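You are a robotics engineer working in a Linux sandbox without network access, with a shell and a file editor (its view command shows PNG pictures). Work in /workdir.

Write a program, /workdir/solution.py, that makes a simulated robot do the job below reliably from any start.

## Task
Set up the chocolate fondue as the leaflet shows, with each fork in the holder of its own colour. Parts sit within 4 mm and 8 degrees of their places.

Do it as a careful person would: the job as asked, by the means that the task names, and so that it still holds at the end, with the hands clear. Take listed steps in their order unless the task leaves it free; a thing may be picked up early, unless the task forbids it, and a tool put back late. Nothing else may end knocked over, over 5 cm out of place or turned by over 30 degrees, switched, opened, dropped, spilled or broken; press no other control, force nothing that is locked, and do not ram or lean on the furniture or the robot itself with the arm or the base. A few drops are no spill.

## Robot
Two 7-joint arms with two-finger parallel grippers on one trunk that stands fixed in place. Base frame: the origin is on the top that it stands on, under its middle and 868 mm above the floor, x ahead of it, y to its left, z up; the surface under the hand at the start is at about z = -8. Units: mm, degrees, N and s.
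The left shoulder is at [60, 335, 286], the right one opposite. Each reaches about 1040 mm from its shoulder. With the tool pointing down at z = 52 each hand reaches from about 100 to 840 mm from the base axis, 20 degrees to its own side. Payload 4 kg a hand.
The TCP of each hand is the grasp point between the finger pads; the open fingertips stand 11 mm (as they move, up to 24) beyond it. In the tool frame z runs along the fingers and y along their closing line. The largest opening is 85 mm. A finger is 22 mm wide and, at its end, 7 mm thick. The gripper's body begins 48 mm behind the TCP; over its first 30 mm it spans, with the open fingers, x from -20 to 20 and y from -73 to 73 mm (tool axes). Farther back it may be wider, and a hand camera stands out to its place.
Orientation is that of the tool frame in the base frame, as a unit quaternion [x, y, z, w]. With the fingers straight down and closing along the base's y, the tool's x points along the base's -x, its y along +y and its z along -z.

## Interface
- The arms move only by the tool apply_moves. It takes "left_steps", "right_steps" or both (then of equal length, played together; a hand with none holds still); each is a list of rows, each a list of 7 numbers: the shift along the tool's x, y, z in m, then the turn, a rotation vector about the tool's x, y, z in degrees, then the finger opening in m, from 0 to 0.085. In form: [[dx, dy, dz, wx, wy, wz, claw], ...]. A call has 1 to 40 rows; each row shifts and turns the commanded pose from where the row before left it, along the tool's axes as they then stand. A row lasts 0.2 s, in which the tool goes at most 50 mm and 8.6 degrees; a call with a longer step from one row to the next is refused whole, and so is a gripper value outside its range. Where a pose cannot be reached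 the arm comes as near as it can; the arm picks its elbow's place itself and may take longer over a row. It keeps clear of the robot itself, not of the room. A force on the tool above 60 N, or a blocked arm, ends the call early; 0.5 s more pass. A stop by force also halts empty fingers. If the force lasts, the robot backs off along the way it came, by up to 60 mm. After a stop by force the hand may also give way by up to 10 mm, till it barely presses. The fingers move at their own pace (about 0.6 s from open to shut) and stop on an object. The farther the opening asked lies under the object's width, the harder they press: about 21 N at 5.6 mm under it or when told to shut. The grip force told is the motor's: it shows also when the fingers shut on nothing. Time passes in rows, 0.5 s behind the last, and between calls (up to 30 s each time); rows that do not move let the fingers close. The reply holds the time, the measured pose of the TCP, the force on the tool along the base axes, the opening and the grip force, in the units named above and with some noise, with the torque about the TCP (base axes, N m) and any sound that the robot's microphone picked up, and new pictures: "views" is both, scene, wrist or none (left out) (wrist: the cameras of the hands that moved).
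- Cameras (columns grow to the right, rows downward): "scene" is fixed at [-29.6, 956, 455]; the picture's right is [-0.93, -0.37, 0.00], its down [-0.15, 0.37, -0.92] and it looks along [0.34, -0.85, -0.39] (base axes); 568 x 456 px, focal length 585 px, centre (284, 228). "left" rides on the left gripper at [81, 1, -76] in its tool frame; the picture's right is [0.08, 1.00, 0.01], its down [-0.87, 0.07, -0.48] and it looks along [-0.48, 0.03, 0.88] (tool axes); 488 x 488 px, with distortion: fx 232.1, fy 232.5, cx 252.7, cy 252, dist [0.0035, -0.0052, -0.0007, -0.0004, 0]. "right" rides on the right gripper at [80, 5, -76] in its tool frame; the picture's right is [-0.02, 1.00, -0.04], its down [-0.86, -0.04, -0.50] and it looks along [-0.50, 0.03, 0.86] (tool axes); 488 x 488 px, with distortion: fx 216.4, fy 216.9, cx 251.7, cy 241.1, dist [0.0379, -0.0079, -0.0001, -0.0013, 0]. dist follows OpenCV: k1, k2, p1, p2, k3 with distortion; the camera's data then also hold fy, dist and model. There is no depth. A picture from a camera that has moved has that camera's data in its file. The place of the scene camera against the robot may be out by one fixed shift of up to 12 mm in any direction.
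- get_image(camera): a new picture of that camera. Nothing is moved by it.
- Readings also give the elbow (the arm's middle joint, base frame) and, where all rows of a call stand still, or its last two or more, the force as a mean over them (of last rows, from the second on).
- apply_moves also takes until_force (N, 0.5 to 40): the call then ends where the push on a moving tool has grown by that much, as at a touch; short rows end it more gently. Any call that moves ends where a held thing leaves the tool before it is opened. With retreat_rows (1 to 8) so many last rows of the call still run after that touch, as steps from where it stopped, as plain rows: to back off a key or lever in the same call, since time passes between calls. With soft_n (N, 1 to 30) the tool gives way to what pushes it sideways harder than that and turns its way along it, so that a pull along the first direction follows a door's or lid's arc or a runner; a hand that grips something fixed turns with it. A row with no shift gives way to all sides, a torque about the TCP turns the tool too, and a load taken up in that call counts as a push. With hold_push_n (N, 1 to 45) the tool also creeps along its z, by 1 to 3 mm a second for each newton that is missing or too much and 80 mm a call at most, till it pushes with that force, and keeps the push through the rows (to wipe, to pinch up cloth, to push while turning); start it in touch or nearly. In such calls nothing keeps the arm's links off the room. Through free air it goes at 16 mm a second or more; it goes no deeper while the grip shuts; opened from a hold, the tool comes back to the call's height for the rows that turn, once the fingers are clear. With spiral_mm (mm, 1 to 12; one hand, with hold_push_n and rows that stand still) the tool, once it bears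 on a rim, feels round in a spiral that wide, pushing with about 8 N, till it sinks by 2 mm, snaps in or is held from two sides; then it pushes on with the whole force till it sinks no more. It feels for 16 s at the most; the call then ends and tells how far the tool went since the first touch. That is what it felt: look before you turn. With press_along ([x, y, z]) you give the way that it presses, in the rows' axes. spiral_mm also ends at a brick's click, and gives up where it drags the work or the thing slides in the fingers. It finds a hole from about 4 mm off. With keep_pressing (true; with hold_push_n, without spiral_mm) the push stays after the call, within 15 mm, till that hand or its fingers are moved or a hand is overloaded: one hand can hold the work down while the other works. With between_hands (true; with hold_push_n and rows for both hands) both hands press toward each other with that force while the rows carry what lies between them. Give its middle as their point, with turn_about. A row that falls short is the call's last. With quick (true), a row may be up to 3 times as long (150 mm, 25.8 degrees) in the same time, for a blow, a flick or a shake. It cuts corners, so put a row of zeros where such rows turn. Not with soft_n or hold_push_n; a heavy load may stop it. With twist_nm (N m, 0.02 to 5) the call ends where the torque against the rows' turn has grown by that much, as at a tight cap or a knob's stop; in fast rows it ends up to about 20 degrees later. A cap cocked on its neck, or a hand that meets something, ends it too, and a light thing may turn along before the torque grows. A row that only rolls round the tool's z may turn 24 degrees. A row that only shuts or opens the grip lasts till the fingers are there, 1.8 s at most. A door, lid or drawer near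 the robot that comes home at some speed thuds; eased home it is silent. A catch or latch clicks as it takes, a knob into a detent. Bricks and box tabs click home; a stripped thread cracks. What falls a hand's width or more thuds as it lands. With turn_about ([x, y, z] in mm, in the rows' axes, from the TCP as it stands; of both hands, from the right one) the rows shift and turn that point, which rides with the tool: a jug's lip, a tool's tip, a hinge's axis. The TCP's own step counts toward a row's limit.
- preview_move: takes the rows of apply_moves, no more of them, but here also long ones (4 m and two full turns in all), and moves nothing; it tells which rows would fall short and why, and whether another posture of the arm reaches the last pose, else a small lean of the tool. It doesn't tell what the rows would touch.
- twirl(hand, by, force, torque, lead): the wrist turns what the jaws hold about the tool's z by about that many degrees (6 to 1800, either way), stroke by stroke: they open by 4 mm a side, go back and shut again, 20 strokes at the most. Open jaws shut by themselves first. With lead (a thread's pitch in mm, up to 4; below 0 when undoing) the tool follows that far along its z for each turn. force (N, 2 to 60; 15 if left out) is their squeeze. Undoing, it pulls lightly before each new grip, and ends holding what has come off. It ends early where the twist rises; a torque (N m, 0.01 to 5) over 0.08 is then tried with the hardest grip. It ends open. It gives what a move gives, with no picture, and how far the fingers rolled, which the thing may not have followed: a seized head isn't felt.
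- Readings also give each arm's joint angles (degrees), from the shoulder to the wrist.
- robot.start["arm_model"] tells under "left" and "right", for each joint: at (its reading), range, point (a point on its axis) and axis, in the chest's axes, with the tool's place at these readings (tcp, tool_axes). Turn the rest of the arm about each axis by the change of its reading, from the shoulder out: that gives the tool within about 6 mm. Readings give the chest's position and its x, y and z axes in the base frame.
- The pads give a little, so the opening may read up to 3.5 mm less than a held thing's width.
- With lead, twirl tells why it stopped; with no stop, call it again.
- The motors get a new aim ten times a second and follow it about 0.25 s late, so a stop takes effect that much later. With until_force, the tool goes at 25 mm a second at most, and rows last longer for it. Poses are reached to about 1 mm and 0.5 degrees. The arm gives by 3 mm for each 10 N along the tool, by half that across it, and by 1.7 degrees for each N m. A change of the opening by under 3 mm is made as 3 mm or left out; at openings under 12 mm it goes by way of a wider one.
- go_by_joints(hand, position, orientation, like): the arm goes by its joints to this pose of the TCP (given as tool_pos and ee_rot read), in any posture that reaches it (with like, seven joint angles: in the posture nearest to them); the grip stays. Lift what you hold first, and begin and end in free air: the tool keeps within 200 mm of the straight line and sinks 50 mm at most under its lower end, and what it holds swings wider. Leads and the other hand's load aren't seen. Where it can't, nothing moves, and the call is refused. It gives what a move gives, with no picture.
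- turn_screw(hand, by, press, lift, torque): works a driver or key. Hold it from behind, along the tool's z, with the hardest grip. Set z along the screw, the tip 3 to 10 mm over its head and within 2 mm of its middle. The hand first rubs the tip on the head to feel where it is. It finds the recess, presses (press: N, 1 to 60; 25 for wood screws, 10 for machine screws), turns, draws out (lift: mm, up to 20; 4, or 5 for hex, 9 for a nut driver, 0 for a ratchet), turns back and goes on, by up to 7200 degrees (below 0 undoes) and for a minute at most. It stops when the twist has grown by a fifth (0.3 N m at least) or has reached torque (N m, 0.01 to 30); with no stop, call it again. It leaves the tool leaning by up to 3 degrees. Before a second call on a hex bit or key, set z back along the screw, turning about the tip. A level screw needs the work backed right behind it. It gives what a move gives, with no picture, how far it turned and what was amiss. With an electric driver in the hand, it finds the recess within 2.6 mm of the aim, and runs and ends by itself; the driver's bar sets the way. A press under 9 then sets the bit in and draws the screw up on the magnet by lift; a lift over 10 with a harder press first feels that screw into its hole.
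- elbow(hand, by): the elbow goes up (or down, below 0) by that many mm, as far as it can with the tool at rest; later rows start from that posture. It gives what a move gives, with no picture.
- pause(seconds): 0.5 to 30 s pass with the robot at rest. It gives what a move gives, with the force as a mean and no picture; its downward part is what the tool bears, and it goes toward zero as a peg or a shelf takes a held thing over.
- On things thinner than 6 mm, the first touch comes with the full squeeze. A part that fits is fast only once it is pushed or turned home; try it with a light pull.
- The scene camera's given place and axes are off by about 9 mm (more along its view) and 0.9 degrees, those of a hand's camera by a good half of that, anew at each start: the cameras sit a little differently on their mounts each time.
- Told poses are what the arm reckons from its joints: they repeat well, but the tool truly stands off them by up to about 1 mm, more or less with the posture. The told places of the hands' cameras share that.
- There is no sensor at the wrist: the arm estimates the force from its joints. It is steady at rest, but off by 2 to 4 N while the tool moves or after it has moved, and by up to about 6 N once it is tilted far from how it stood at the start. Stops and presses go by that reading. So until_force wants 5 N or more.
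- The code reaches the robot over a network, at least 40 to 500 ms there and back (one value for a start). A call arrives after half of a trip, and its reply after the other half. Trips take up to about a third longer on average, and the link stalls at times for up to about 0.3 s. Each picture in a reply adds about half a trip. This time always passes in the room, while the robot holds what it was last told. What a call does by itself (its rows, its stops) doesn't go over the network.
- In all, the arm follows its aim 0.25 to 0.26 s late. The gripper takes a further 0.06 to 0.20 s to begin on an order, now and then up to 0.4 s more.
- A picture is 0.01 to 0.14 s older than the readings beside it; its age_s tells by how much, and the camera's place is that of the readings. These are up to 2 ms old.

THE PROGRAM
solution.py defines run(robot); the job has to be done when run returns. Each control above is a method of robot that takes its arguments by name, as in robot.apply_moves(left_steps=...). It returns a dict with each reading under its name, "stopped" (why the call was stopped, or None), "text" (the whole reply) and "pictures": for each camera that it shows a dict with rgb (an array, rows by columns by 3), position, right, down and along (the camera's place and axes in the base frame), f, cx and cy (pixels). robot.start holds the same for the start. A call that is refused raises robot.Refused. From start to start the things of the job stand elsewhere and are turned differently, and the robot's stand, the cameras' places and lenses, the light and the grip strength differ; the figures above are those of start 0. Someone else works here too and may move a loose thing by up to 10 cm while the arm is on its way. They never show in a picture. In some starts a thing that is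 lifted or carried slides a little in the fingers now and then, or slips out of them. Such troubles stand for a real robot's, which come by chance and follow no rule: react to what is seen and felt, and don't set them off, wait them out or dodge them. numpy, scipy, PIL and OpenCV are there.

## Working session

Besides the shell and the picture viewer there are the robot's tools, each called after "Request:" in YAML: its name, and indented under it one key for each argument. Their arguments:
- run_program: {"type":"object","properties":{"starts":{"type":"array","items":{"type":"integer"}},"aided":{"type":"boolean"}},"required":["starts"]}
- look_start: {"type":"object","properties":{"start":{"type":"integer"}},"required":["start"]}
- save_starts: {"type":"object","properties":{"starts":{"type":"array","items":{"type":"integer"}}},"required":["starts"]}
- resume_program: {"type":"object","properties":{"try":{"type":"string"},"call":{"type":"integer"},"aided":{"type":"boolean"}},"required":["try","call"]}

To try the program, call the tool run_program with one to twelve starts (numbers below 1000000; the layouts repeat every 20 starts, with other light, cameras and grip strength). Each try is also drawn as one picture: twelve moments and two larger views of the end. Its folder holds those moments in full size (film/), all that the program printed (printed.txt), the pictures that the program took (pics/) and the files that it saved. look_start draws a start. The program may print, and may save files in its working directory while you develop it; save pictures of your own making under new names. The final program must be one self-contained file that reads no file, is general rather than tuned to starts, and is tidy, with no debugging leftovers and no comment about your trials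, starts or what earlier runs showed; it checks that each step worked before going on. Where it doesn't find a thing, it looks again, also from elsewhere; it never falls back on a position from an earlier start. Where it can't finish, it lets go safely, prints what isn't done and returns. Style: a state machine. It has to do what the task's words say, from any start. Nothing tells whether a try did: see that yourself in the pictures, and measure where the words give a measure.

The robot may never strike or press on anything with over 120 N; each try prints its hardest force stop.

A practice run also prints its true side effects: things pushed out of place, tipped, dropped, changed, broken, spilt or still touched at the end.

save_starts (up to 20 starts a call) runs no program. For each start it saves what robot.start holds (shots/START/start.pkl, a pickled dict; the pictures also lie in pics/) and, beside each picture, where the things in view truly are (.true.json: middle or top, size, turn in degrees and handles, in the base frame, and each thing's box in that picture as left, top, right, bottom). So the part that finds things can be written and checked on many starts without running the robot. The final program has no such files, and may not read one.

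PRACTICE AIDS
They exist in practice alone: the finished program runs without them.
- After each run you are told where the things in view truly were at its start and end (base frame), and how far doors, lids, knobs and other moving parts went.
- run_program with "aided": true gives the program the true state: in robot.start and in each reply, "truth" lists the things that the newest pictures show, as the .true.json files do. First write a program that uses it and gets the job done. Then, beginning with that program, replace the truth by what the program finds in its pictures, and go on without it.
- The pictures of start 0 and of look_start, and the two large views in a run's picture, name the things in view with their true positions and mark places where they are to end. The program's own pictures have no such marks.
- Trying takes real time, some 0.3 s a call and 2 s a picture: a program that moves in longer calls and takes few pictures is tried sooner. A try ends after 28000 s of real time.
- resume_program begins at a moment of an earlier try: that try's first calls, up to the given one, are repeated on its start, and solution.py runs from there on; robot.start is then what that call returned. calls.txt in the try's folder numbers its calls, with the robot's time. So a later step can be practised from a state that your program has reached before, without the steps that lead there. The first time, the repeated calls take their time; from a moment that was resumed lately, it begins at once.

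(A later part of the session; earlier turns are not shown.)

View /workdir/v/scene0.png

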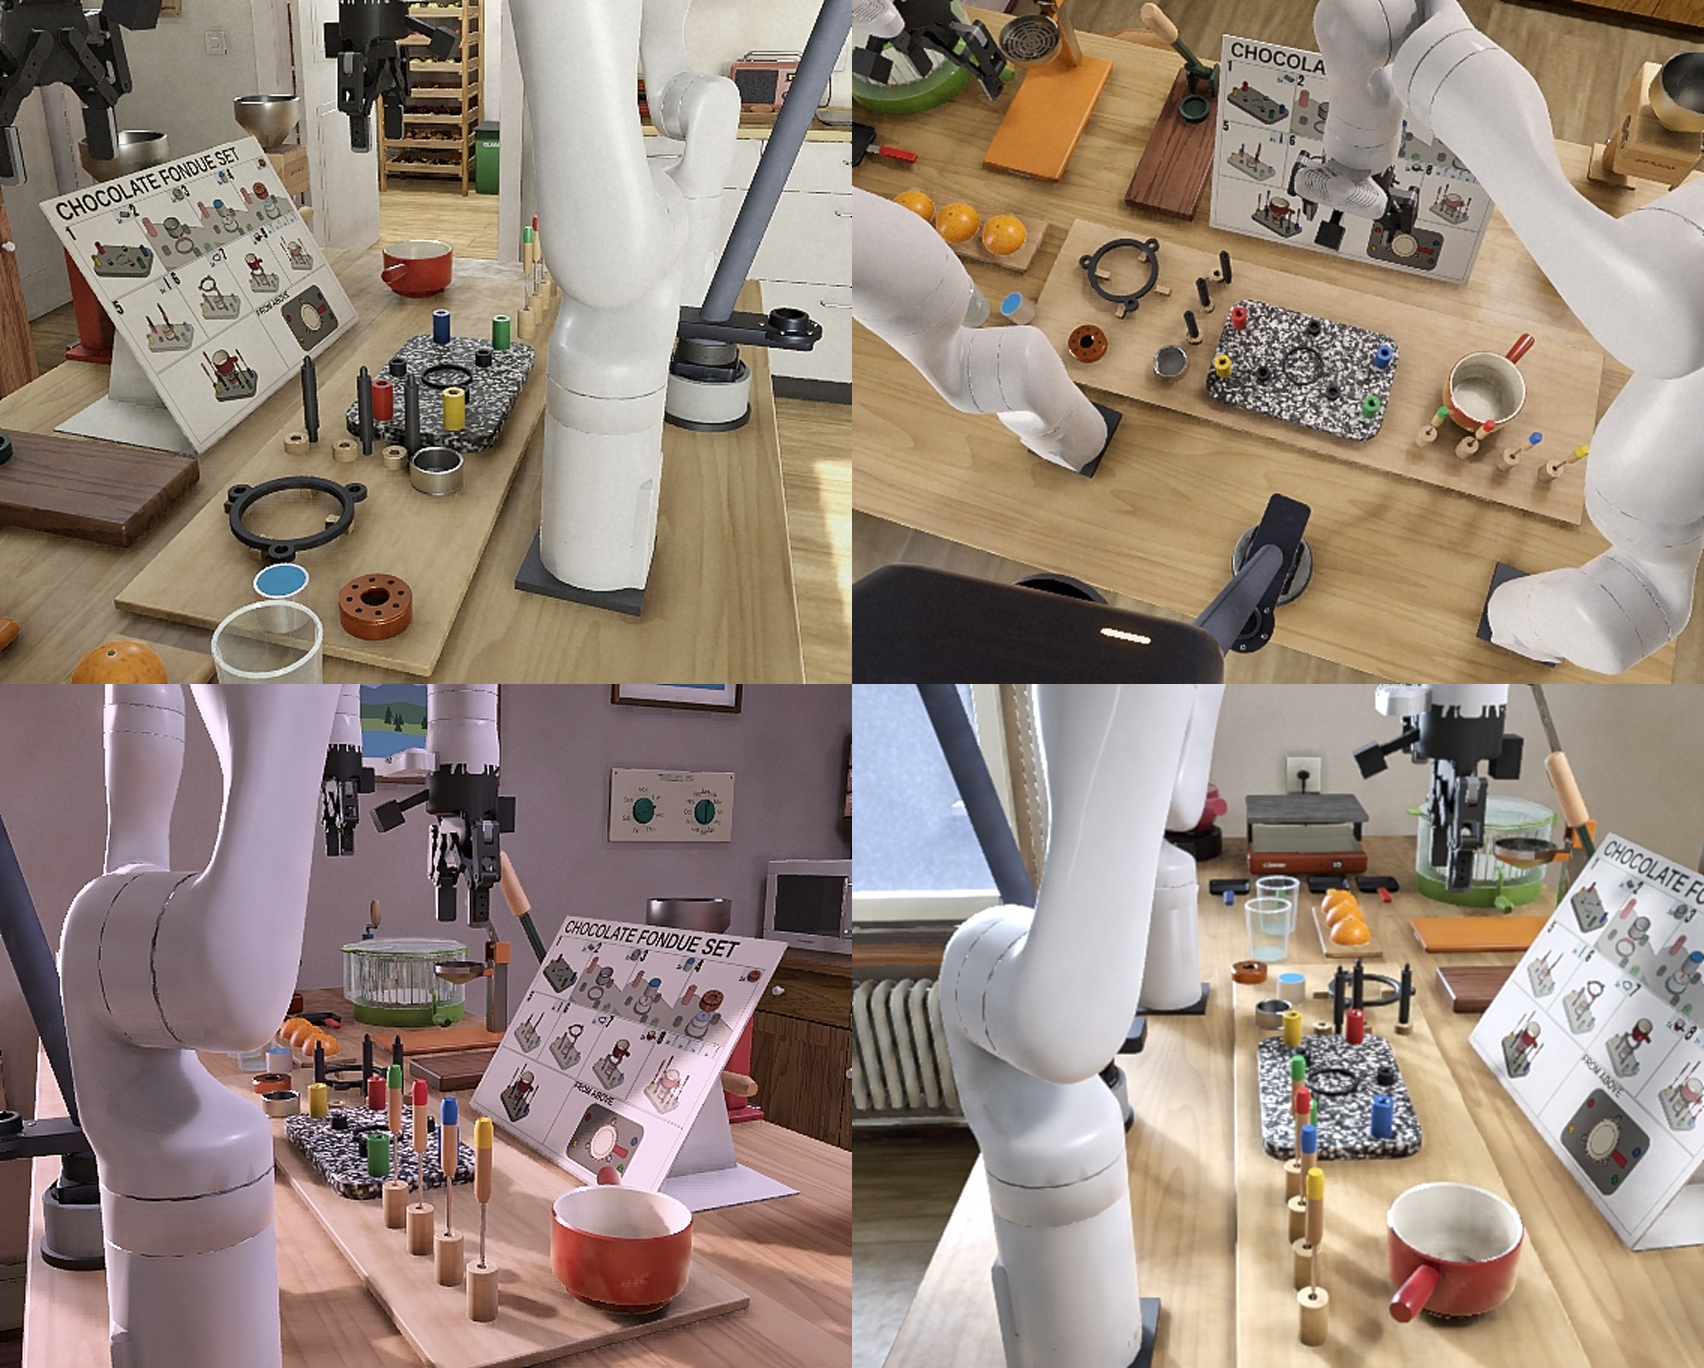

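View /workdir/v/scene4.png

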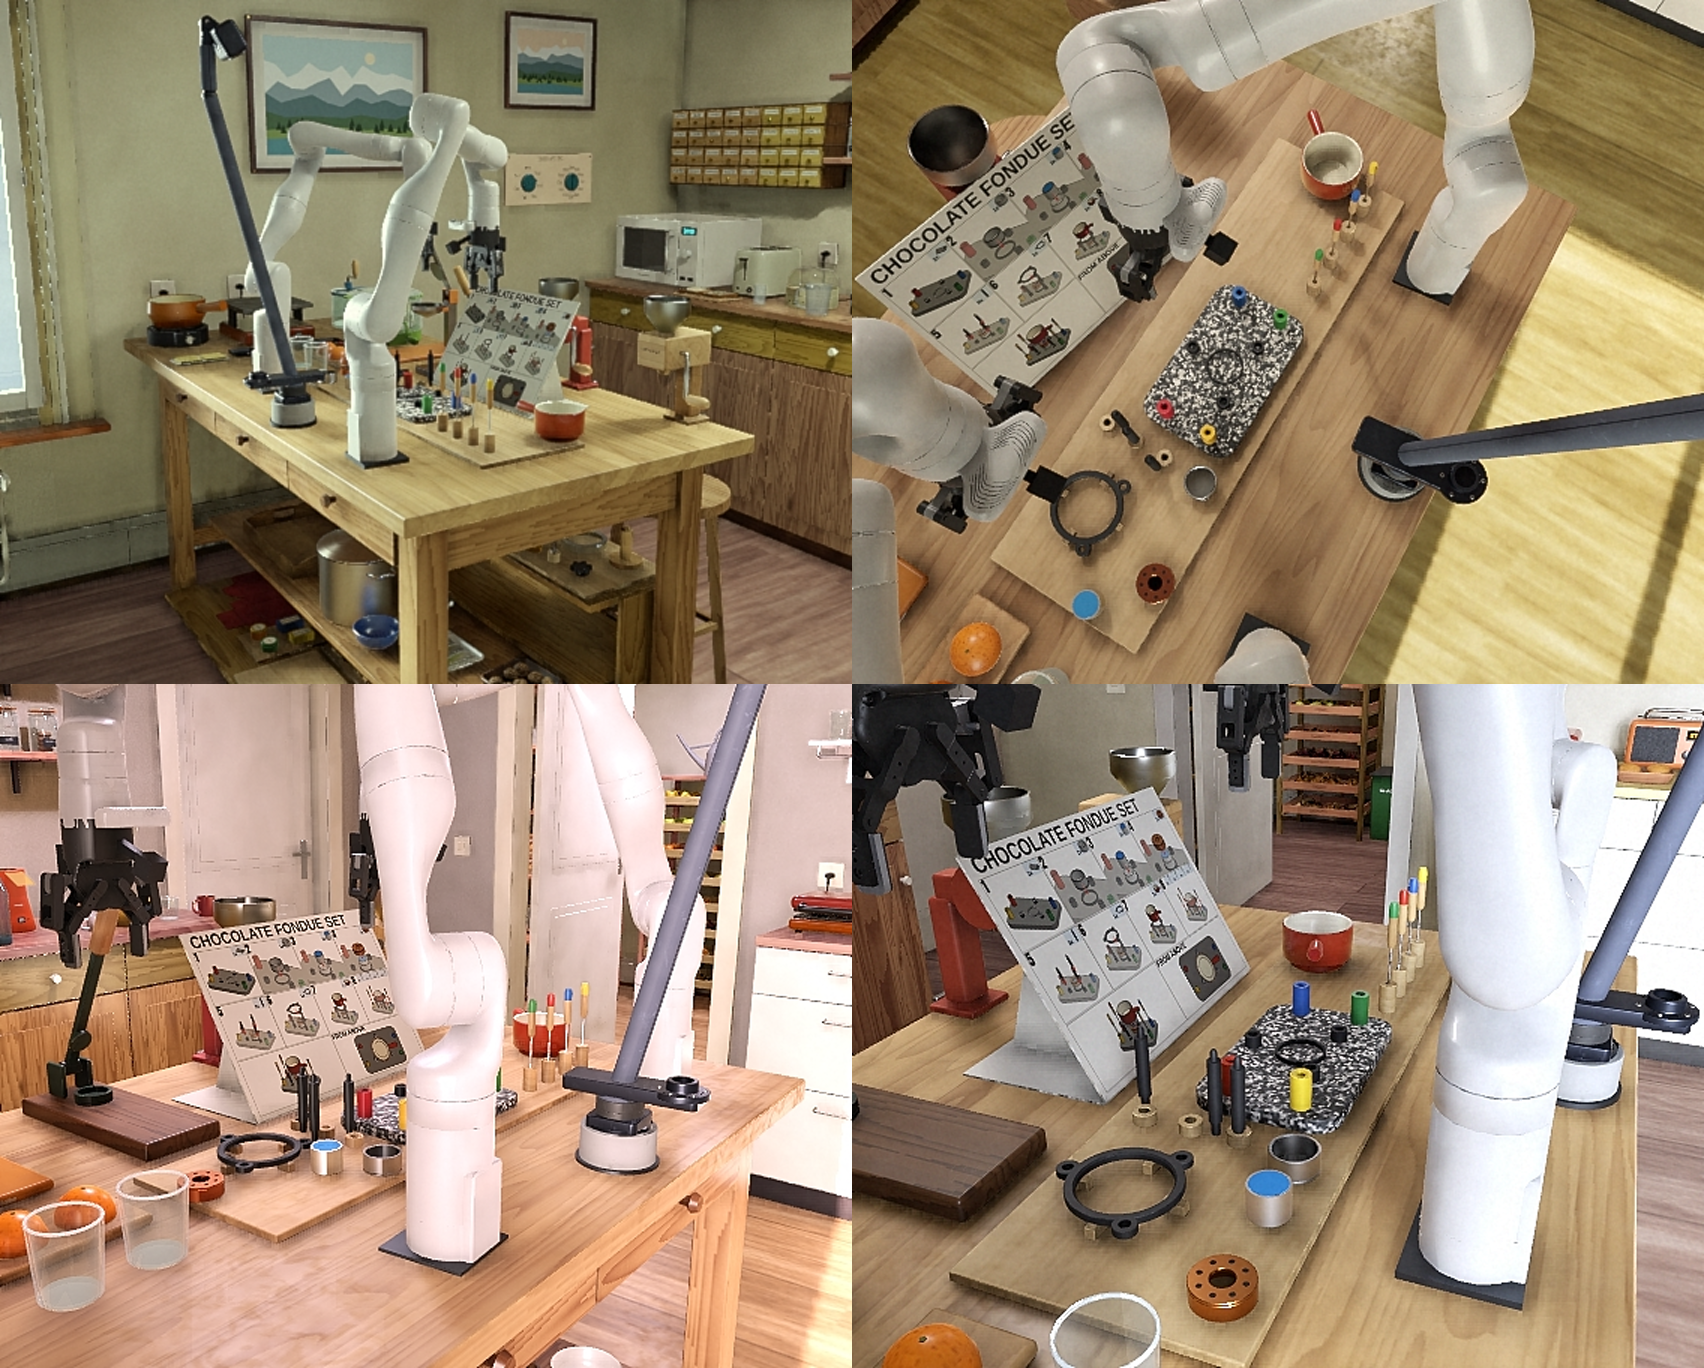

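```bash
cd /workdir; cat > tt.py <<'E'
import json,pickle,sys
for s in range(20):
    T={}
    seen=set()
    rows=[]
    for c in ['scene','left','right']:
        for t in json.load(open(f'shots/{s}/pics/000_{c}.true.json'))['things']:
            k=(t['name'],tuple(t['centre']))
            if k in seen: continue
            seen.add(k); rows.append(t)
    d=pickle.load(open(f'shots/{s}/start.pkl','rb'))
    print('START',s,d['left_tool_pos'],d['right_tool_pos'],'scene',d['pictures']['scene']['position'])
    o=[]
    for t in sorted(rows,key=lambda t:t['name']):
        if 'size' in t and 'orange' not in t['name']:
            o.append(f"{t['name'].replace('dipping ','').replace('chocolate ','').replace('fuel paste ','')}{tuple(int(v) for v in t['centre'][:2])}z{tuple(int(v) for v in t['foot_top_z'])}s{tuple(int(v) for v in t['size'][:2])}y{int(t['yaw'])}".replace(' ',''))
    print('  ',' '.join(o))
E
python3 tt.py
```

```text
START 0 [428.5, 472.4, 347.4] [373.8, 43.9, 295.8] scene [-29.6 956.  455. ]
   burnercup(225,268)z(4,29)s(51,51)y160 pot(452,-234)z(4,71)s(163,106)y86 flamering(203,465)z(4,22)s(56,56)y-59 fondueboard(303,76)z(-8,43)s(870,267)y-87 tub(269,489)z(4,37)s(42,42)y49 granitebase(283,75)z(4,61)s(267,168)y-87 greenfork(241,-126)z(4,157)s(13,13)y170 ironleg(261,240)z(4,102)s(15,15)y-100 ironleg(313,238)z(4,102)s(15,15)y-110 ironleg(378,233)z(4,102)s(15,15)y-121 leaflet(586,79)z(-8,257)s(420,193)y-89 potring(318,389)z(15,23)s(129,127)y20 redfork(244,-185)z(4,157)s(13,13)y-87
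START 1 [334.1, 511.2, 371.9] [373.0, 46.8, 275.1] scene [ -76.7  -38.4 1023.4]
   bluefork(248,-254)z(2,152)s(13,13)y-85 burnercup(207,242)z(2,27)s(50,50)y83 pot(345,-201)z(2,68)s(160,104)y-21 flamering(191,373)z(2,20)s(55,55)y109 fondueboard(291,62)z(-10,41)s(853,262)y-85 tub(203,497)z(-14,40)s(41,41)y36 granitebase(272,60)z(2,58)s(262,165)y-85 greenfork(237,-138)z(2,152)s(13,13)y-85 ironleg(261,229)z(2,99)s(15,15)y-85 ironleg(314,234)z(2,99)s(15,15)y-143 ironleg(366,220)z(2,99)s(15,15)y-175 leaflet(569,93)z(-10,256)s(420,193)y-83 potring(312,370)z(14,21)s(126,125)y128 redfork(242,-196)z(2,152)s(13,13)y99 yellowfork(253,-312)z(2,152)s(13,13)y-85
START 2 [353.6, 517.9, 351.8] [371.9, 55.5, 279.2] scene [  40.7 -801.   333.6]
   bluefork(264,-193)z(2,154)s(13,13)y-86 burnercup(217,314)z(2,28)s(51,51)y-118 pot(397,-228)z(2,69)s(161,105)y64 flamering(225,437)z(2,21)s(56,56)y-139 fondueboard(315,125)z(-9,42)s(863,265)y-86 tub(254,547)z(2,36)s(41,41)y75 granitebase(296,124)z(2,59)s(265,167)y-86 greenfork(256,-76)z(2,154)s(13,13)y-86 ironleg(268,307)z(2,100)s(15,15)y104 ironleg(339,324)z(2,100)s(15,15)y-35 ironleg(375,297)z(2,100)s(15,15)y120 leaflet(579,85)z(-9,256)s(420,193)y-88 potring(347,422)z(14,22)s(128,126)y-86 redfork(260,-135)z(2,154)s(13,13)y-86 yellowfork(269,-252)z(2,154)s(13,13)y-86
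START 3 [395.5, 373.2, 331.3] [375.8, -2.6, 274.5] scene [ 202.3 -827.   483.8]
   bluefork(232,-273)z(4,151)s(13,13)y-88 burnercup(209,231)z(4,29)s(49,49)y-128 pot(332,-297)z(4,69)s(156,101)y-121 flamering(174,390)z(4,22)s(54,54)y96 fondueboard(291,32)z(-7,42)s(832,255)y-88 tub(234,310)z(4,36)s(40,40)y6 granitebase(272,31)z(4,59)s(255,161)y-88 greenfork(227,-159)z(4,151)s(13,13)y-88 ironleg(291,194)z(4,99)s(14,14)y72 ironleg(316,217)z(4,99)s(14,14)y25 ironleg(375,201)z(4,99)s(14,14)y-176 leaflet(580,-3)z(-7,258)s(420,193)y-83 potring(345,306)z(16,23)s(123,122)y-97 redfork(229,-216)z(4,151)s(13,13)y-88 yellowfork(234,-329)z(4,151)s(13,13)y-88
START 4 [465.9, 279.2, 301.7] [447.6, -107.2, 292.5] scene [ -674.6 -2027.5   603.9]
   bluefork(268,-373)z(3,156)s(13,13)y-85 burnercup(198,294)z(3,28)s(52,52)y-102 pot(447,-394)z(3,70)s(163,106)y111 flamering(287,350)z(3,21)s(57,57)y-168 tub(231,194)z(3,36)s(42,42)y67 granitebase(297,-52)z(3,60)s(268,169)y-85 greenfork(259,-255)z(3,156)s(13,13)y-85 ironleg(305,116)z(3,102)s(15,15)y5 ironleg(340,152)z(3,102)s(15,15)y-21 ironleg(420,116)z(3,102)s(15,15)y158 leaflet(571,-17)z(-9,256)s(420,193)y-84 potring(342,238)z(14,22)s(129,128)y151 redfork(264,-314)z(3,156)s(13,13)y-85 yellowfork(273,-433)z(3,156)s(13,13)y-85
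START 5 [395.1, 235.7, 346.9] [372.7, -51.7, 291.8] scene [ 118.8  232.3 1066.3]
   bluefork(215,-320)z(2,148)s(13,13)y-96 burnercup(251,148)z(2,27)s(49,49)y70 pot(302,-430)z(2,66)s(155,101)y-47 flamering(247,299)z(2,20)s(54,54)y31 fondueboard(315,-28)z(-9,40)s(827,254)y-96 tub(318,362)z(2,34)s(39,39)y116 granitebase(296,-26)z(2,57)s(254,160)y-96 greenfork(226,-208)z(2,148)s(13,13)y-96 ironleg(321,154)z(2,96)s(14,14)y-142 ironleg(369,132)z(2,96)s(14,14)y76 ironleg(394,118)z(2,96)s(14,14)y79 leaflet(600,-60)z(-9,256)s(420,193)y-108 potring(394,247)z(13,21)s(123,121)y-96 redfork(220,-264)z(2,148)s(13,13)y-96 yellowfork(209,-377)z(2,148)s(13,13)y-96
START 6 [459.2, 427.5, 288.3] [376.0, -6.1, 289.8] scene [-398.7 1115.3  464.3]
   bluefork(206,-287)z(8,154)s(13,13)y-95 burnercup(223,223)z(8,32)s(49,49)y101 pot(319,-399)z(8,72)s(155,101)y-37 flamering(359,398)z(8,26)s(54,54)y-161 tub(280,261)z(8,40)s(40,40)y-137 greenfork(216,-174)z(8,154)s(13,13)y-95 ironleg(319,164)z(8,102)s(14,14)y-111 ironleg(357,191)z(8,102)s(14,14)y-91 ironleg(391,174)z(8,102)s(14,14)y-130 leaflet(564,-47)z(-4,262)s(420,193)y-94 potring(379,286)z(19,27)s(123,121)y-95 redfork(211,-230)z(8,154)s(13,13)y-95 yellowfork(201,-343)z(8,154)s(13,13)y-95
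START 7 [428.1, 484.2, 336.3] [374.3, 39.7, 325.7] scene [ 10.8 922.8 477.4]
   bluefork(243,-217)z(5,155)s(13,13)y-90 burnercup(237,287)z(5,30)s(50,50)y79 pot(377,-202)z(5,71)s(159,104)y106 flamering(232,463)z(5,23)s(55,55)y-88 tub(235,357)z(5,38)s(41,41)y-71 granitebase(298,93)z(5,61)s(261,165)y-90 greenfork(243,-100)z(5,155)s(13,13)y48 ironleg(304,262)z(5,102)s(15,15)y15 ironleg(332,257)z(5,102)s(15,15)y-1 ironleg(423,238)z(5,102)s(15,15)y8 leaflet(572,24)z(-7,259)s(420,193)y-90 potring(372,383)z(17,24)s(126,125)y-90 redfork(244,-158)z(5,155)s(13,13)y-90 yellowfork(243,-275)z(5,155)s(13,13)y-90
START 8 [415.3, 196.7, 362.3] [433.9, -152.7, 351.3] scene [-206.4 1032.1  622.1]
   bluefork(280,-361)z(3,149)s(13,13)y-83 burnercup(210,111)z(3,27)s(49,49)y-80 pot(385,-274)z(3,67)s(155,101)y128 flamering(167,341)z(3,21)s(54,54)y-156 fondueboard(314,-52)z(-9,40)s(830,255)y-83 tub(180,204)z(3,35)s(40,40)y-81 granitebase(295,-55)z(3,57)s(255,160)y-83 greenfork(267,-248)z(3,149)s(13,13)y-83 ironleg(297,102)z(3,97)s(14,14)y-163 ironleg(331,139)z(3,97)s(14,14)y98 ironleg(397,103)z(3,97)s(14,14)y55 leaflet(587,-99)z(-9,257)s(420,193)y-90 potring(331,235)z(14,22)s(123,121)y-83 redfork(273,-304)z(3,149)s(13,13)y-83 yellowfork(287,-417)z(3,149)s(13,13)y-83
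START 9 [455.4, 402.4, 285.1] [370.2, -70.0, 369.3] scene [ 100.  -949.6  492.9]
   bluefork(278,-351)z(7,162)s(14,14)y-84 burnercup(201,194)z(7,33)s(52,52)y137 pot(428,-395)z(7,75)s(165,107)y113 citruspress(584,553)z(-5,189)s(142,265)y-84 flamering(216,353)z(7,26)s(57,57)y30 tub(243,285)z(7,41)s(42,42)y147 greenfork(271,-218)z(7,162)s(14,14)y120 ironleg(287,168)z(7,107)s(15,15)y98 ironleg(344,153)z(7,107)s(15,15)y-171 ironleg(377,171)z(7,107)s(15,15)y173 potring(346,279)z(19,27)s(130,129)y-84 redfork(272,-291)z(7,162)s(14,14)y-84 yellowfork(284,-411)z(7,162)s(14,14)y-84
START 10 [439.4, 417.9, 280.3] [376.3, -18.3, 364.2] scene [-87.2 -13.1 783.4]
   bluefork(240,-347)z(7,160)s(13,13)y-85 burnercup(246,383)z(7,32)s(51,51)y88 pot(345,-383)z(7,74)s(162,106)y-134 citruspress(555,551)z(-5,197)s(148,276)y-85 flamering(197,164)z(7,26)s(56,56)y12 tub(216,232)z(7,40)s(41,41)y128 greenfork(230,-229)z(7,160)s(13,13)y-85 ironleg(258,162)z(7,105)s(15,15)y83 ironleg(292,135)z(7,105)s(15,15)y-123 ironleg(377,129)z(7,105)s(15,15)y-52 potring(313,274)z(19,27)s(129,127)y-85 redfork(235,-288)z(7,160)s(13,13)y-85 yellowfork(246,-406)z(7,160)s(13,13)y-85
START 11 [548.2, 354.4, 293.9] [374.2, -39.7, 313.2] scene [ -94.     5.5 1071.8]
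   bluefork(213,-323)z(7,152)s(13,13)y-96 burnercup(401,331)z(7,31)s(49,49)y30 pot(319,-403)z(7,71)s(154,100)y-126 flamering(292,303)z(7,25)s(53,53)y154 tub(267,398)z(-7,44)s(39,39)y66 granitebase(296,-32)z(7,61)s(252,159)y-96 greenfork(225,-212)z(7,152)s(13,13)y-96 ironleg(325,150)z(7,100)s(14,14)y106 ironleg(375,143)z(7,100)s(14,14)y123 ironleg(436,101)z(7,100)s(14,14)y-124 leaflet(555,-149)z(-4,261)s(420,193)y-96 potring(395,239)z(18,26)s(122,120)y-96 redfork(219,-268)z(7,152)s(13,13)y-96 yellowfork(207,-379)z(7,152)s(13,13)y-96
START 12 [423.4, 407.7, 361.4] [376.6, -5.4, 347.8] scene [ 247.9 -853.9  356.1]
   bluefork(297,-279)z(7,150)s(13,13)y-83 burnercup(229,210)z(7,31)s(48,48)y32 pot(390,-262)z(7,70)s(153,99)y-95 flamering(237,348)z(7,24)s(53,53)y-150 fondueboard(331,24)z(-5,44)s(816,250)y-83 tub(246,276)z(7,38)s(39,39)y-179 granitebase(312,22)z(7,60)s(250,158)y-83 greenfork(284,-168)z(7,150)s(13,13)y-83 ironleg(276,176)z(7,99)s(14,14)y-31 ironleg(337,208)z(7,99)s(14,14)y108 ironleg(376,187)z(7,99)s(14,14)y148 potring(344,313)z(18,25)s(121,119)y-43 redfork(290,-223)z(7,150)s(13,13)y-83 yellowfork(303,-334)z(7,150)s(13,13)y-83
START 13 [418.9, 457.5, 364.1] [373.4, 50.1, 293.4] scene [ 75.4 968.8 506. ]
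   bluefork(260,-232)z(8,156)s(13,13)y-88 burnercup(225,338)z(8,33)s(50,50)y-21 pot(399,-252)z(8,73)s(158,103)y113 flamering(211,266)z(8,26)s(55,55)y-143 fondueboard(321,77)z(-4,46)s(843,259)y-88 tub(228,511)z(-6,44)s(40,40)y77 granitebase(301,76)z(8,63)s(259,163)y-88 greenfork(256,-117)z(8,156)s(13,13)y-88 ironleg(305,226)z(8,104)s(14,14)y-113 ironleg(363,227)z(8,104)s(14,14)y130 ironleg(423,238)z(8,104)s(14,14)y-18 leaflet(584,71)z(-4,262)s(420,193)y-94 potring(338,382)z(19,27)s(125,123)y78 redfork(258,-175)z(8,156)s(13,13)y-88 yellowfork(263,-304)z(8,156)s(13,13)y40
START 14 [413.4, 203.7, 289.4] [450.5, -92.3, 316.5] scene [-378.3 -761.3 1075.8]
   bluefork(190,-347)z(9,153)s(13,13)y-95 burnercup(218,156)z(9,33)s(48,48)y-12 pot(359,-371)z(9,72)s(153,100)y-142 flamering(334,323)z(9,27)s(53,53)y-133 fondueboard(283,-56)z(-2,46)s(818,251)y-95 tub(231,282)z(9,41)s(39,39)y-116 granitebase(264,-55)z(9,63)s(251,158)y-95 ironleg(282,107)z(9,102)s(14,14)y105 ironleg(315,116)z(9,102)s(14,14)y10 ironleg(387,76)z(9,102)s(14,14)y-135 leaflet(524,-97)z(-2,263)s(420,193)y-94 nutcracker(625,218)z(-2,70)s(115,278)y-95 potring(355,218)z(20,28)s(121,120)y-95 redfork(195,-292)z(9,153)s(13,13)y-95 yellowfork(186,-403)z(9,153)s(13,13)y-95
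START 15 [408.3, 476.2, 303.1] [373.4, 41.1, 359.4] scene [ -55.6   22.  1098.9]
   bluefork(266,-221)z(4,149)s(13,13)y-85 burnercup(203,257)z(4,29)s(49,49)y-64 pot(424,-264)z(4,68)s(154,100)y79 flamering(201,467)z(4,22)s(53,53)y-36 tub(206,338)z(4,36)s(39,39)y-8 greenfork(256,-109)z(4,149)s(13,13)y-85 ironleg(281,227)z(4,98)s(14,14)y41 ironleg(313,244)z(4,98)s(14,14)y143 ironleg(405,239)z(4,98)s(14,14)y-124 leaflet(561,114)z(-7,259)s(420,193)y-87 potring(324,385)z(16,23)s(122,120)y83 redfork(261,-165)z(4,149)s(13,13)y-85 yellowfork(271,-276)z(4,149)s(13,13)y-85
START 16 [386.0, 450.7, 336.2] [375.3, 23.0, 313.5] scene [ 37.7 944.6 398.1]
   bluefork(255,-269)z(7,157)s(13,13)y-90 burnercup(267,338)z(7,32)s(50,50)y-81 pot(452,-314)z(7,73)s(160,104)y12 flamering(323,432)z(7,25)s(55,55)y-33 fondueboard(329,41)z(-5,46)s(854,262)y-90 tub(258,454)z(7,40)s(41,41)y-176 granitebase(309,41)z(7,63)s(262,165)y-90 greenfork(255,-153)z(7,157)s(13,13)y-90 ironleg(289,209)z(7,104)s(15,15)y61 ironleg(353,198)z(7,104)s(15,15)y106 ironleg(417,229)z(7,104)s(15,15)y-142 leaflet(581,41)z(-5,261)s(420,193)y-89 potring(382,332)z(19,26)s(127,125)y-41 redfork(255,-211)z(7,157)s(13,13)y-90 yellowfork(254,-327)z(7,157)s(13,13)y-90
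START 17 [388.4, 477.0, 372.1] [376.1, 3.5, 319.8] scene [-23.4 967.5 438.2]
   bluefork(240,-232)z(7,157)s(13,13)y1 burnercup(230,455)z(7,32)s(50,50)y154 pot(407,-232)z(7,73)s(159,103)y-58 flamering(315,479)z(7,25)s(55,55)y152 fondueboard(311,85)z(-5,45)s(849,260)y-91 tub(238,341)z(7,40)s(41,41)y-165 granitebase(292,86)z(7,63)s(260,164)y-91 greenfork(235,-106)z(7,156)s(13,13)y-91 ironleg(274,255)z(7,103)s(14,14)y135 ironleg(371,248)z(7,103)s(14,14)y101 ironleg(407,233)z(7,103)s(14,14)y70 leaflet(580,80)z(-5,261)s(420,193)y-98 potring(369,373)z(18,26)s(126,124)y-91 redfork(234,-164)z(7,156)s(13,13)y-91 yellowfork(231,-280)z(7,156)s(13,13)y-91
START 18 [450.3, 390.7, 317.5] [456.5, -52.5, 274.6] scene [-1115.4 -1678.1   969.6]
   bluefork(226,-340)z(7,156)s(13,13)y-90 burnercup(247,353)z(7,32)s(50,50)y79 pot(207,-487)z(-9,78)s(158,103)y-173 flamering(209,183)z(7,26)s(55,55)y65 tub(213,265)z(7,40)s(40,40)y-165 greenfork(225,-225)z(7,156)s(13,13)y-90 ironleg(279,136)z(7,103)s(14,14)y70 ironleg(325,156)z(7,103)s(14,14)y33 ironleg(392,160)z(7,103)s(14,14)y13 leaflet(538,-50)z(-4,261)s(420,193)y-89 potring(345,256)z(19,27)s(125,124)y-90 redfork(225,-282)z(7,156)s(13,13)y-90 yellowfork(226,-398)z(7,156)s(13,13)y-90
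START 19 [474.2, 506.8, 343.1] [374.1, 30.0, 254.0] scene [ -334.7 -1338.3   885.1]
   bluefork(259,-269)z(6,160)s(13,13)y-84 burnercup(187,449)z(6,32)s(52,52)y27 pot(368,-216)z(6,73)s(163,106)y129 flamering(282,468)z(6,25)s(56,56)y31 tub(186,225)z(6,40)s(42,42)y-123 granitebase(277,52)z(6,63)s(268,168)y-84 greenfork(245,-151)z(6,160)s(13,13)y-84 ironleg(244,223)z(6,105)s(15,15)y-163 ironleg(291,220)z(6,105)s(15,15)y-171 ironleg(390,223)z(6,105)s(15,15)y24 leaflet(565,48)z(-6,259)s(420,193)y-81 potring(299,350)z(18,26)s(129,127)y83 redfork(252,-210)z(6,160)s(13,13)y-84 yellowfork(265,-328)z(6,160)s(13,13)y-84
```

```bash
cd /workdir; cat > lib0.py <<'E'
import numpy as np, cv2, pickle
from scipy.spatial.transform import Rotation as Rot

def pose(r, hand):
    return np.array(r[hand+'_tool_pos'],float), Rot.from_quat(r[hand+'_ee_rot']).as_matrix()

def rows_to(p0,R0,p1,R1,gap,step=45.,turn=8.):
    rv=Rot.from_matrix(R0.T@R1).as_rotvec()
    n=int(max(1,np.ceil(np.linalg.norm(p1-p0)/step),np.ceil(np.degrees(np.linalg.norm(rv))/turn)))
    rows=[];R=R0
    for i in range(n):
        d=R.T@(p1-p0)/n
        rows.append(list(d/1000)+list(np.degrees(rv/n))+[gap/1000])
        R=R@Rot.from_rotvec(rv/n).as_matrix()
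    return rows
def down(yaw=0,pitch=0):
    R=np.diag([-1.,1,-1])
    return Rot.from_euler('z',yaw,degrees=True).as_matrix()@Rot.from_euler('y',-pitch,degrees=True).as_matrix()@R
class Bot:
    def __init__(s,robot):
        s.robot=robot; s.r=robot.start; s.n=0; s.log=[]
    def go(s,hand,p,R,gap=85,views='none',**k):
        p0,R0=pose(s.r,hand)
        rows=rows_to(p0,R0,np.array(p,float),R,gap)
        while rows:
            s.r=s.robot.apply_moves(**{hand+'_steps':rows[:40]},views='none',**k); rows=rows[40:]
        q,Q=pose(s.r,hand)
        print(hand,'->',np.round(p),'at',q,'rot err',np.degrees(np.linalg.norm(Rot.from_matrix(Q.T@R).as_rotvec())).round(1),s.r['stopped'],s.r[hand+'_joint angles'])
    def pic(s,cam,tag=''):
        r=s.robot.get_image(camera=cam)
        s.log.append((tag,cam,r))
        return r['pictures'][cam]
    def save(s):
        pickle.dump(s.log,open('log.pkl','wb'))
E
cat > body.py <<'E'
def run(robot):
    b=Bot(robot)
    T={t['name']:t for t in robot.start['truth']} if isinstance(robot.start['truth'],list) else None
    print(robot.start['truth'] if T is None else list(T))
    L=T['leaflet']; c=np.array(L['centre'])
    for dy,z,x,pi in [(0,260,430,35),(100,250,470,35),(-100,250,470,35),(100,170,440,25),(-100,170,440,25)]:
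        b.go('right',[x,c[1]+dy,z],down(0,pi))
        robot.pause(seconds=0.5)
        b.pic('right')
    print(b.r['text'])
    print(b.log[-1][2].keys())
    b.save()
E
cat lib0.py body.py > solution.py
```

```text
(no output)
```

Request:
run_program:
  starts: [0]
  aided: true

```text
start 0: the program ran to its end; ended at 18 s after 15 calls; force stops 0; side effects: none; picture: runs/002_start0/film.png
truly, at the start (base frame, mm): burner cup middle [225.0, 268.0, 16.0], turned 160.0 degrees; fuel paste tub middle [269.0, 489.0, 20.0], turned 49.0 degrees; flame ring middle [203.0, 465.0, 13.0], turned -59.0 degrees; iron leg middle [261.0, 240.0, 53.0], turned -100.0 degrees; iron leg middle [313.0, 238.0, 53.0], turned -110.0 degrees; iron leg middle [378.0, 233.0, 53.0], turned -121.0 degrees; pot ring middle [318.0, 389.0, 19.0], turned 20.0 degrees; chocolate pot middle [452.0, -234.0, 37.0], turned 86.0 degrees; green dipping fork middle [241.0, -126.0, 80.0], turned 170.0 degrees; red dipping fork middle [244.0, -185.0, 80.0], turned -87.0 degrees; nutcracker lever middle [639.0, 396.0, 211.0], turned to -0.0 degrees (shut 0.0, open 62.0); citrus press lever middle [630.0, 646.0, 332.0], turned to -0.0 degrees (shut 0.0, open 65.0); granite base middle [283.0, 75.0, 32.0], turned -87.0 degrees; leaflet middle [586.0, 79.0, 124.0], turned -89.0 degrees; fondue board middle [303.0, 76.0, 17.0], turned -87.0 degrees; orange half middle [338.0, 599.0, 22.0], turned 93.0 degrees
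truly, at the end (base frame, mm): burner cup middle [225.0, 268.0, 16.0], turned 160.0 degrees; fuel paste tub middle [269.0, 489.0, 20.0], turned 49.0 degrees; flame ring middle [203.0, 465.0, 13.0], turned -59.0 degrees; iron leg middle [261.0, 240.0, 53.0], turned -100.0 degrees; iron leg middle [313.0, 238.0, 53.0], turned -110.0 degrees; iron leg middle [378.0, 233.0, 53.0], turned -121.0 degrees; pot ring middle [318.0, 389.0, 19.0], turned 20.0 degrees; chocolate pot middle [452.0, -234.0, 37.0], turned 86.0 degrees; green dipping fork middle [241.0, -126.0, 80.0], turned 170.0 degrees; red dipping fork middle [244.0, -185.0, 80.0], turned -87.0 degrees; leaflet middle [586.0, 79.0, 124.0], turned -89.0 degrees; fondue board middle [303.0, 76.0, 17.0], turned -87.0 degrees; granite base middle [283.0, 75.0, 32.0], turned -87.0 degrees; nutcracker lever middle [639.0, 396.0, 211.0], turned to -0.0 degrees (shut 0.0, open 62.0); citrus press lever middle [630.0, 646.0, 332.0], turned to -0.0 degrees (shut 0.0, open 65.0); orange half middle [338.0, 599.0, 22.0], turned 93.0 degrees
truly, parts that move: nutcracker lever turns from 0 (shut) to 62 (open) degrees: -0 at the start, -0 to -0 on the way, -0 at the end; citrus press lever turns from 0 (shut) to 65 (open) degrees: -0 at the start, -0 to -0 on the way, -0 at the end
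['burner cup', 'fuel paste tub', 'flame ring', 'iron leg', 'pot ring', 'chocolate pot', 'green dipping fork', 'red dipping fork', 'nutcracker lever', 'citrus press lever', 'granite base', 'leaflet', 'fondue board', 'orange half']
right -> [430.  79. 260.] at [430.4  78.3 259.4] rot err 0.3 None [73.1, 24.9, 12.6, 94.7, 34.1, 48.8, 97.5]
right -> [470. 179. 250.] at [469.8 179.3 249.8] rot err 0.4 None [71.6, 39.3, 11.3, 71.3, 29.3, 57.1, 102.8]
right -> [470. -21. 250.] at [470.2 -20.  249.7] rot err 0.4 None [65.2, 18.2, 16.0, 107.7, 36.9, 37.2, 102.5]
right -> [440. 179. 170.] at [439.3 177.6 170.7] rot err 0.2 None [67.1, 42.8, 6.1, 74.4, 22.6, 53.6, 104.9]
right -> [440. -21. 170.] at [440.6 -20.3 168.7] rot err 0.2 None [57.9, 24.3, 9.3, 110.3, 29.1, 32.5, 107.2]
t: 16.3
left_tool_pos: [428.5, 472.4, 347.4]
left_ee_rot: [-0.001, 1.0, 0.0, 0.001]
left_contact_force: [-0.1, -0.1, -0.4]
left_moment: [0.06, -0.03, 0.04]
left_finger_gap: 85.2
left_gripper_force: 0.1
left_joint angles: [4.7, 11.9, 33.0, 87.1, -6.6, 82.7, -151.5]
left_elbow: [150.8, 328.8, 696.9]
right_tool_pos: [440.6, -20.3, 168.7]
right_ee_rot: [-0.001, 0.976, -0.001, 0.217]
right_contact_force: [-1.0, -1.2, -0.4]
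right_moment: [-0.03, -0.14, 0.0]
right_finger_gap: 85.2
right_gripper_force: 0.0
right_joint angles: [57.9, 24.3, 9.3, 110.3, 29.1, 32.5, 107.2]
right_elbow: [157.2, -185.0, 668.8]
right joints allow a turn about the tool's z of: [360.0, -90.0]
chest position: [0.0, 0.1, 285.8]
chest axes: [[1.0, 0.0, 0.0], [0.0, 1.0, 0.0], [0.0, 0.0, 1.0]]
dict_keys(['stopped', 'text', 'taken', 'truth', 'pictures'])
```

```bash
cd /workdir; ls -R runs/002_start0 | head -60; cat runs/002_start0/calls.txt; python3 -c "
import cv2,numpy as np,glob
fs=sorted(glob.glob('runs/002_start0/pics/*right.png'))
print(fs)
ims=[cv2.resize(cv2.rotate(cv2.imread(f),cv2.ROTATE_180),None,fx=2,fy=2,interpolation=cv2.INTER_CUBIC) for f in fs[-4:]]
cv2.imwrite('v/a.png',np.vstack([np.hstack(ims[:2]),np.hstack(ims[2:])]))
"
```

```text
runs/002_start0:
calls.txt
film
film.png
log.pkl
pics
printed.txt
solution.py

runs/002_start0/film:
00_0s.png
01_0s.png
02_6s.png
03_6s.png
04_6s.png
05_12s.png
06_12s.png
07_17s.png
08_17s.png
09_17s.png
10_18s.png
11_18s.png

runs/002_start0/pics:
000_left.json
000_left.png
000_right.json
000_right.png
000_scene.json
000_scene.png
003_right.json
003_right.png
007_right.json
007_right.png
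010_right.json
010_right.png
014_right.json
014_right.png
018_right.json
018_right.png
1 1.6 s apply_moves
2 2.8 s pause
3 3.0 s get_image
4 4.4 s apply_moves
5 5.6 s pause
6 5.8 s get_image
7 8.4 s apply_moves
8 9.6 s pause
9 9.8 s get_image
10 12.3 s apply_moves
11 13.5 s pause
12 13.7 s get_image
13 16.3 s apply_moves
14 17.5 s pause
15 17.7 s get_image
['runs/002_start0/pics/000_right.png', 'runs/002_start0/pics/003_right.png', 'runs/002_start0/pics/007_right.png', 'runs/002_start0/pics/010_right.png', 'runs/002_start0/pics/014_right.png', 'runs/002_start0/pics/018_right.png']
```

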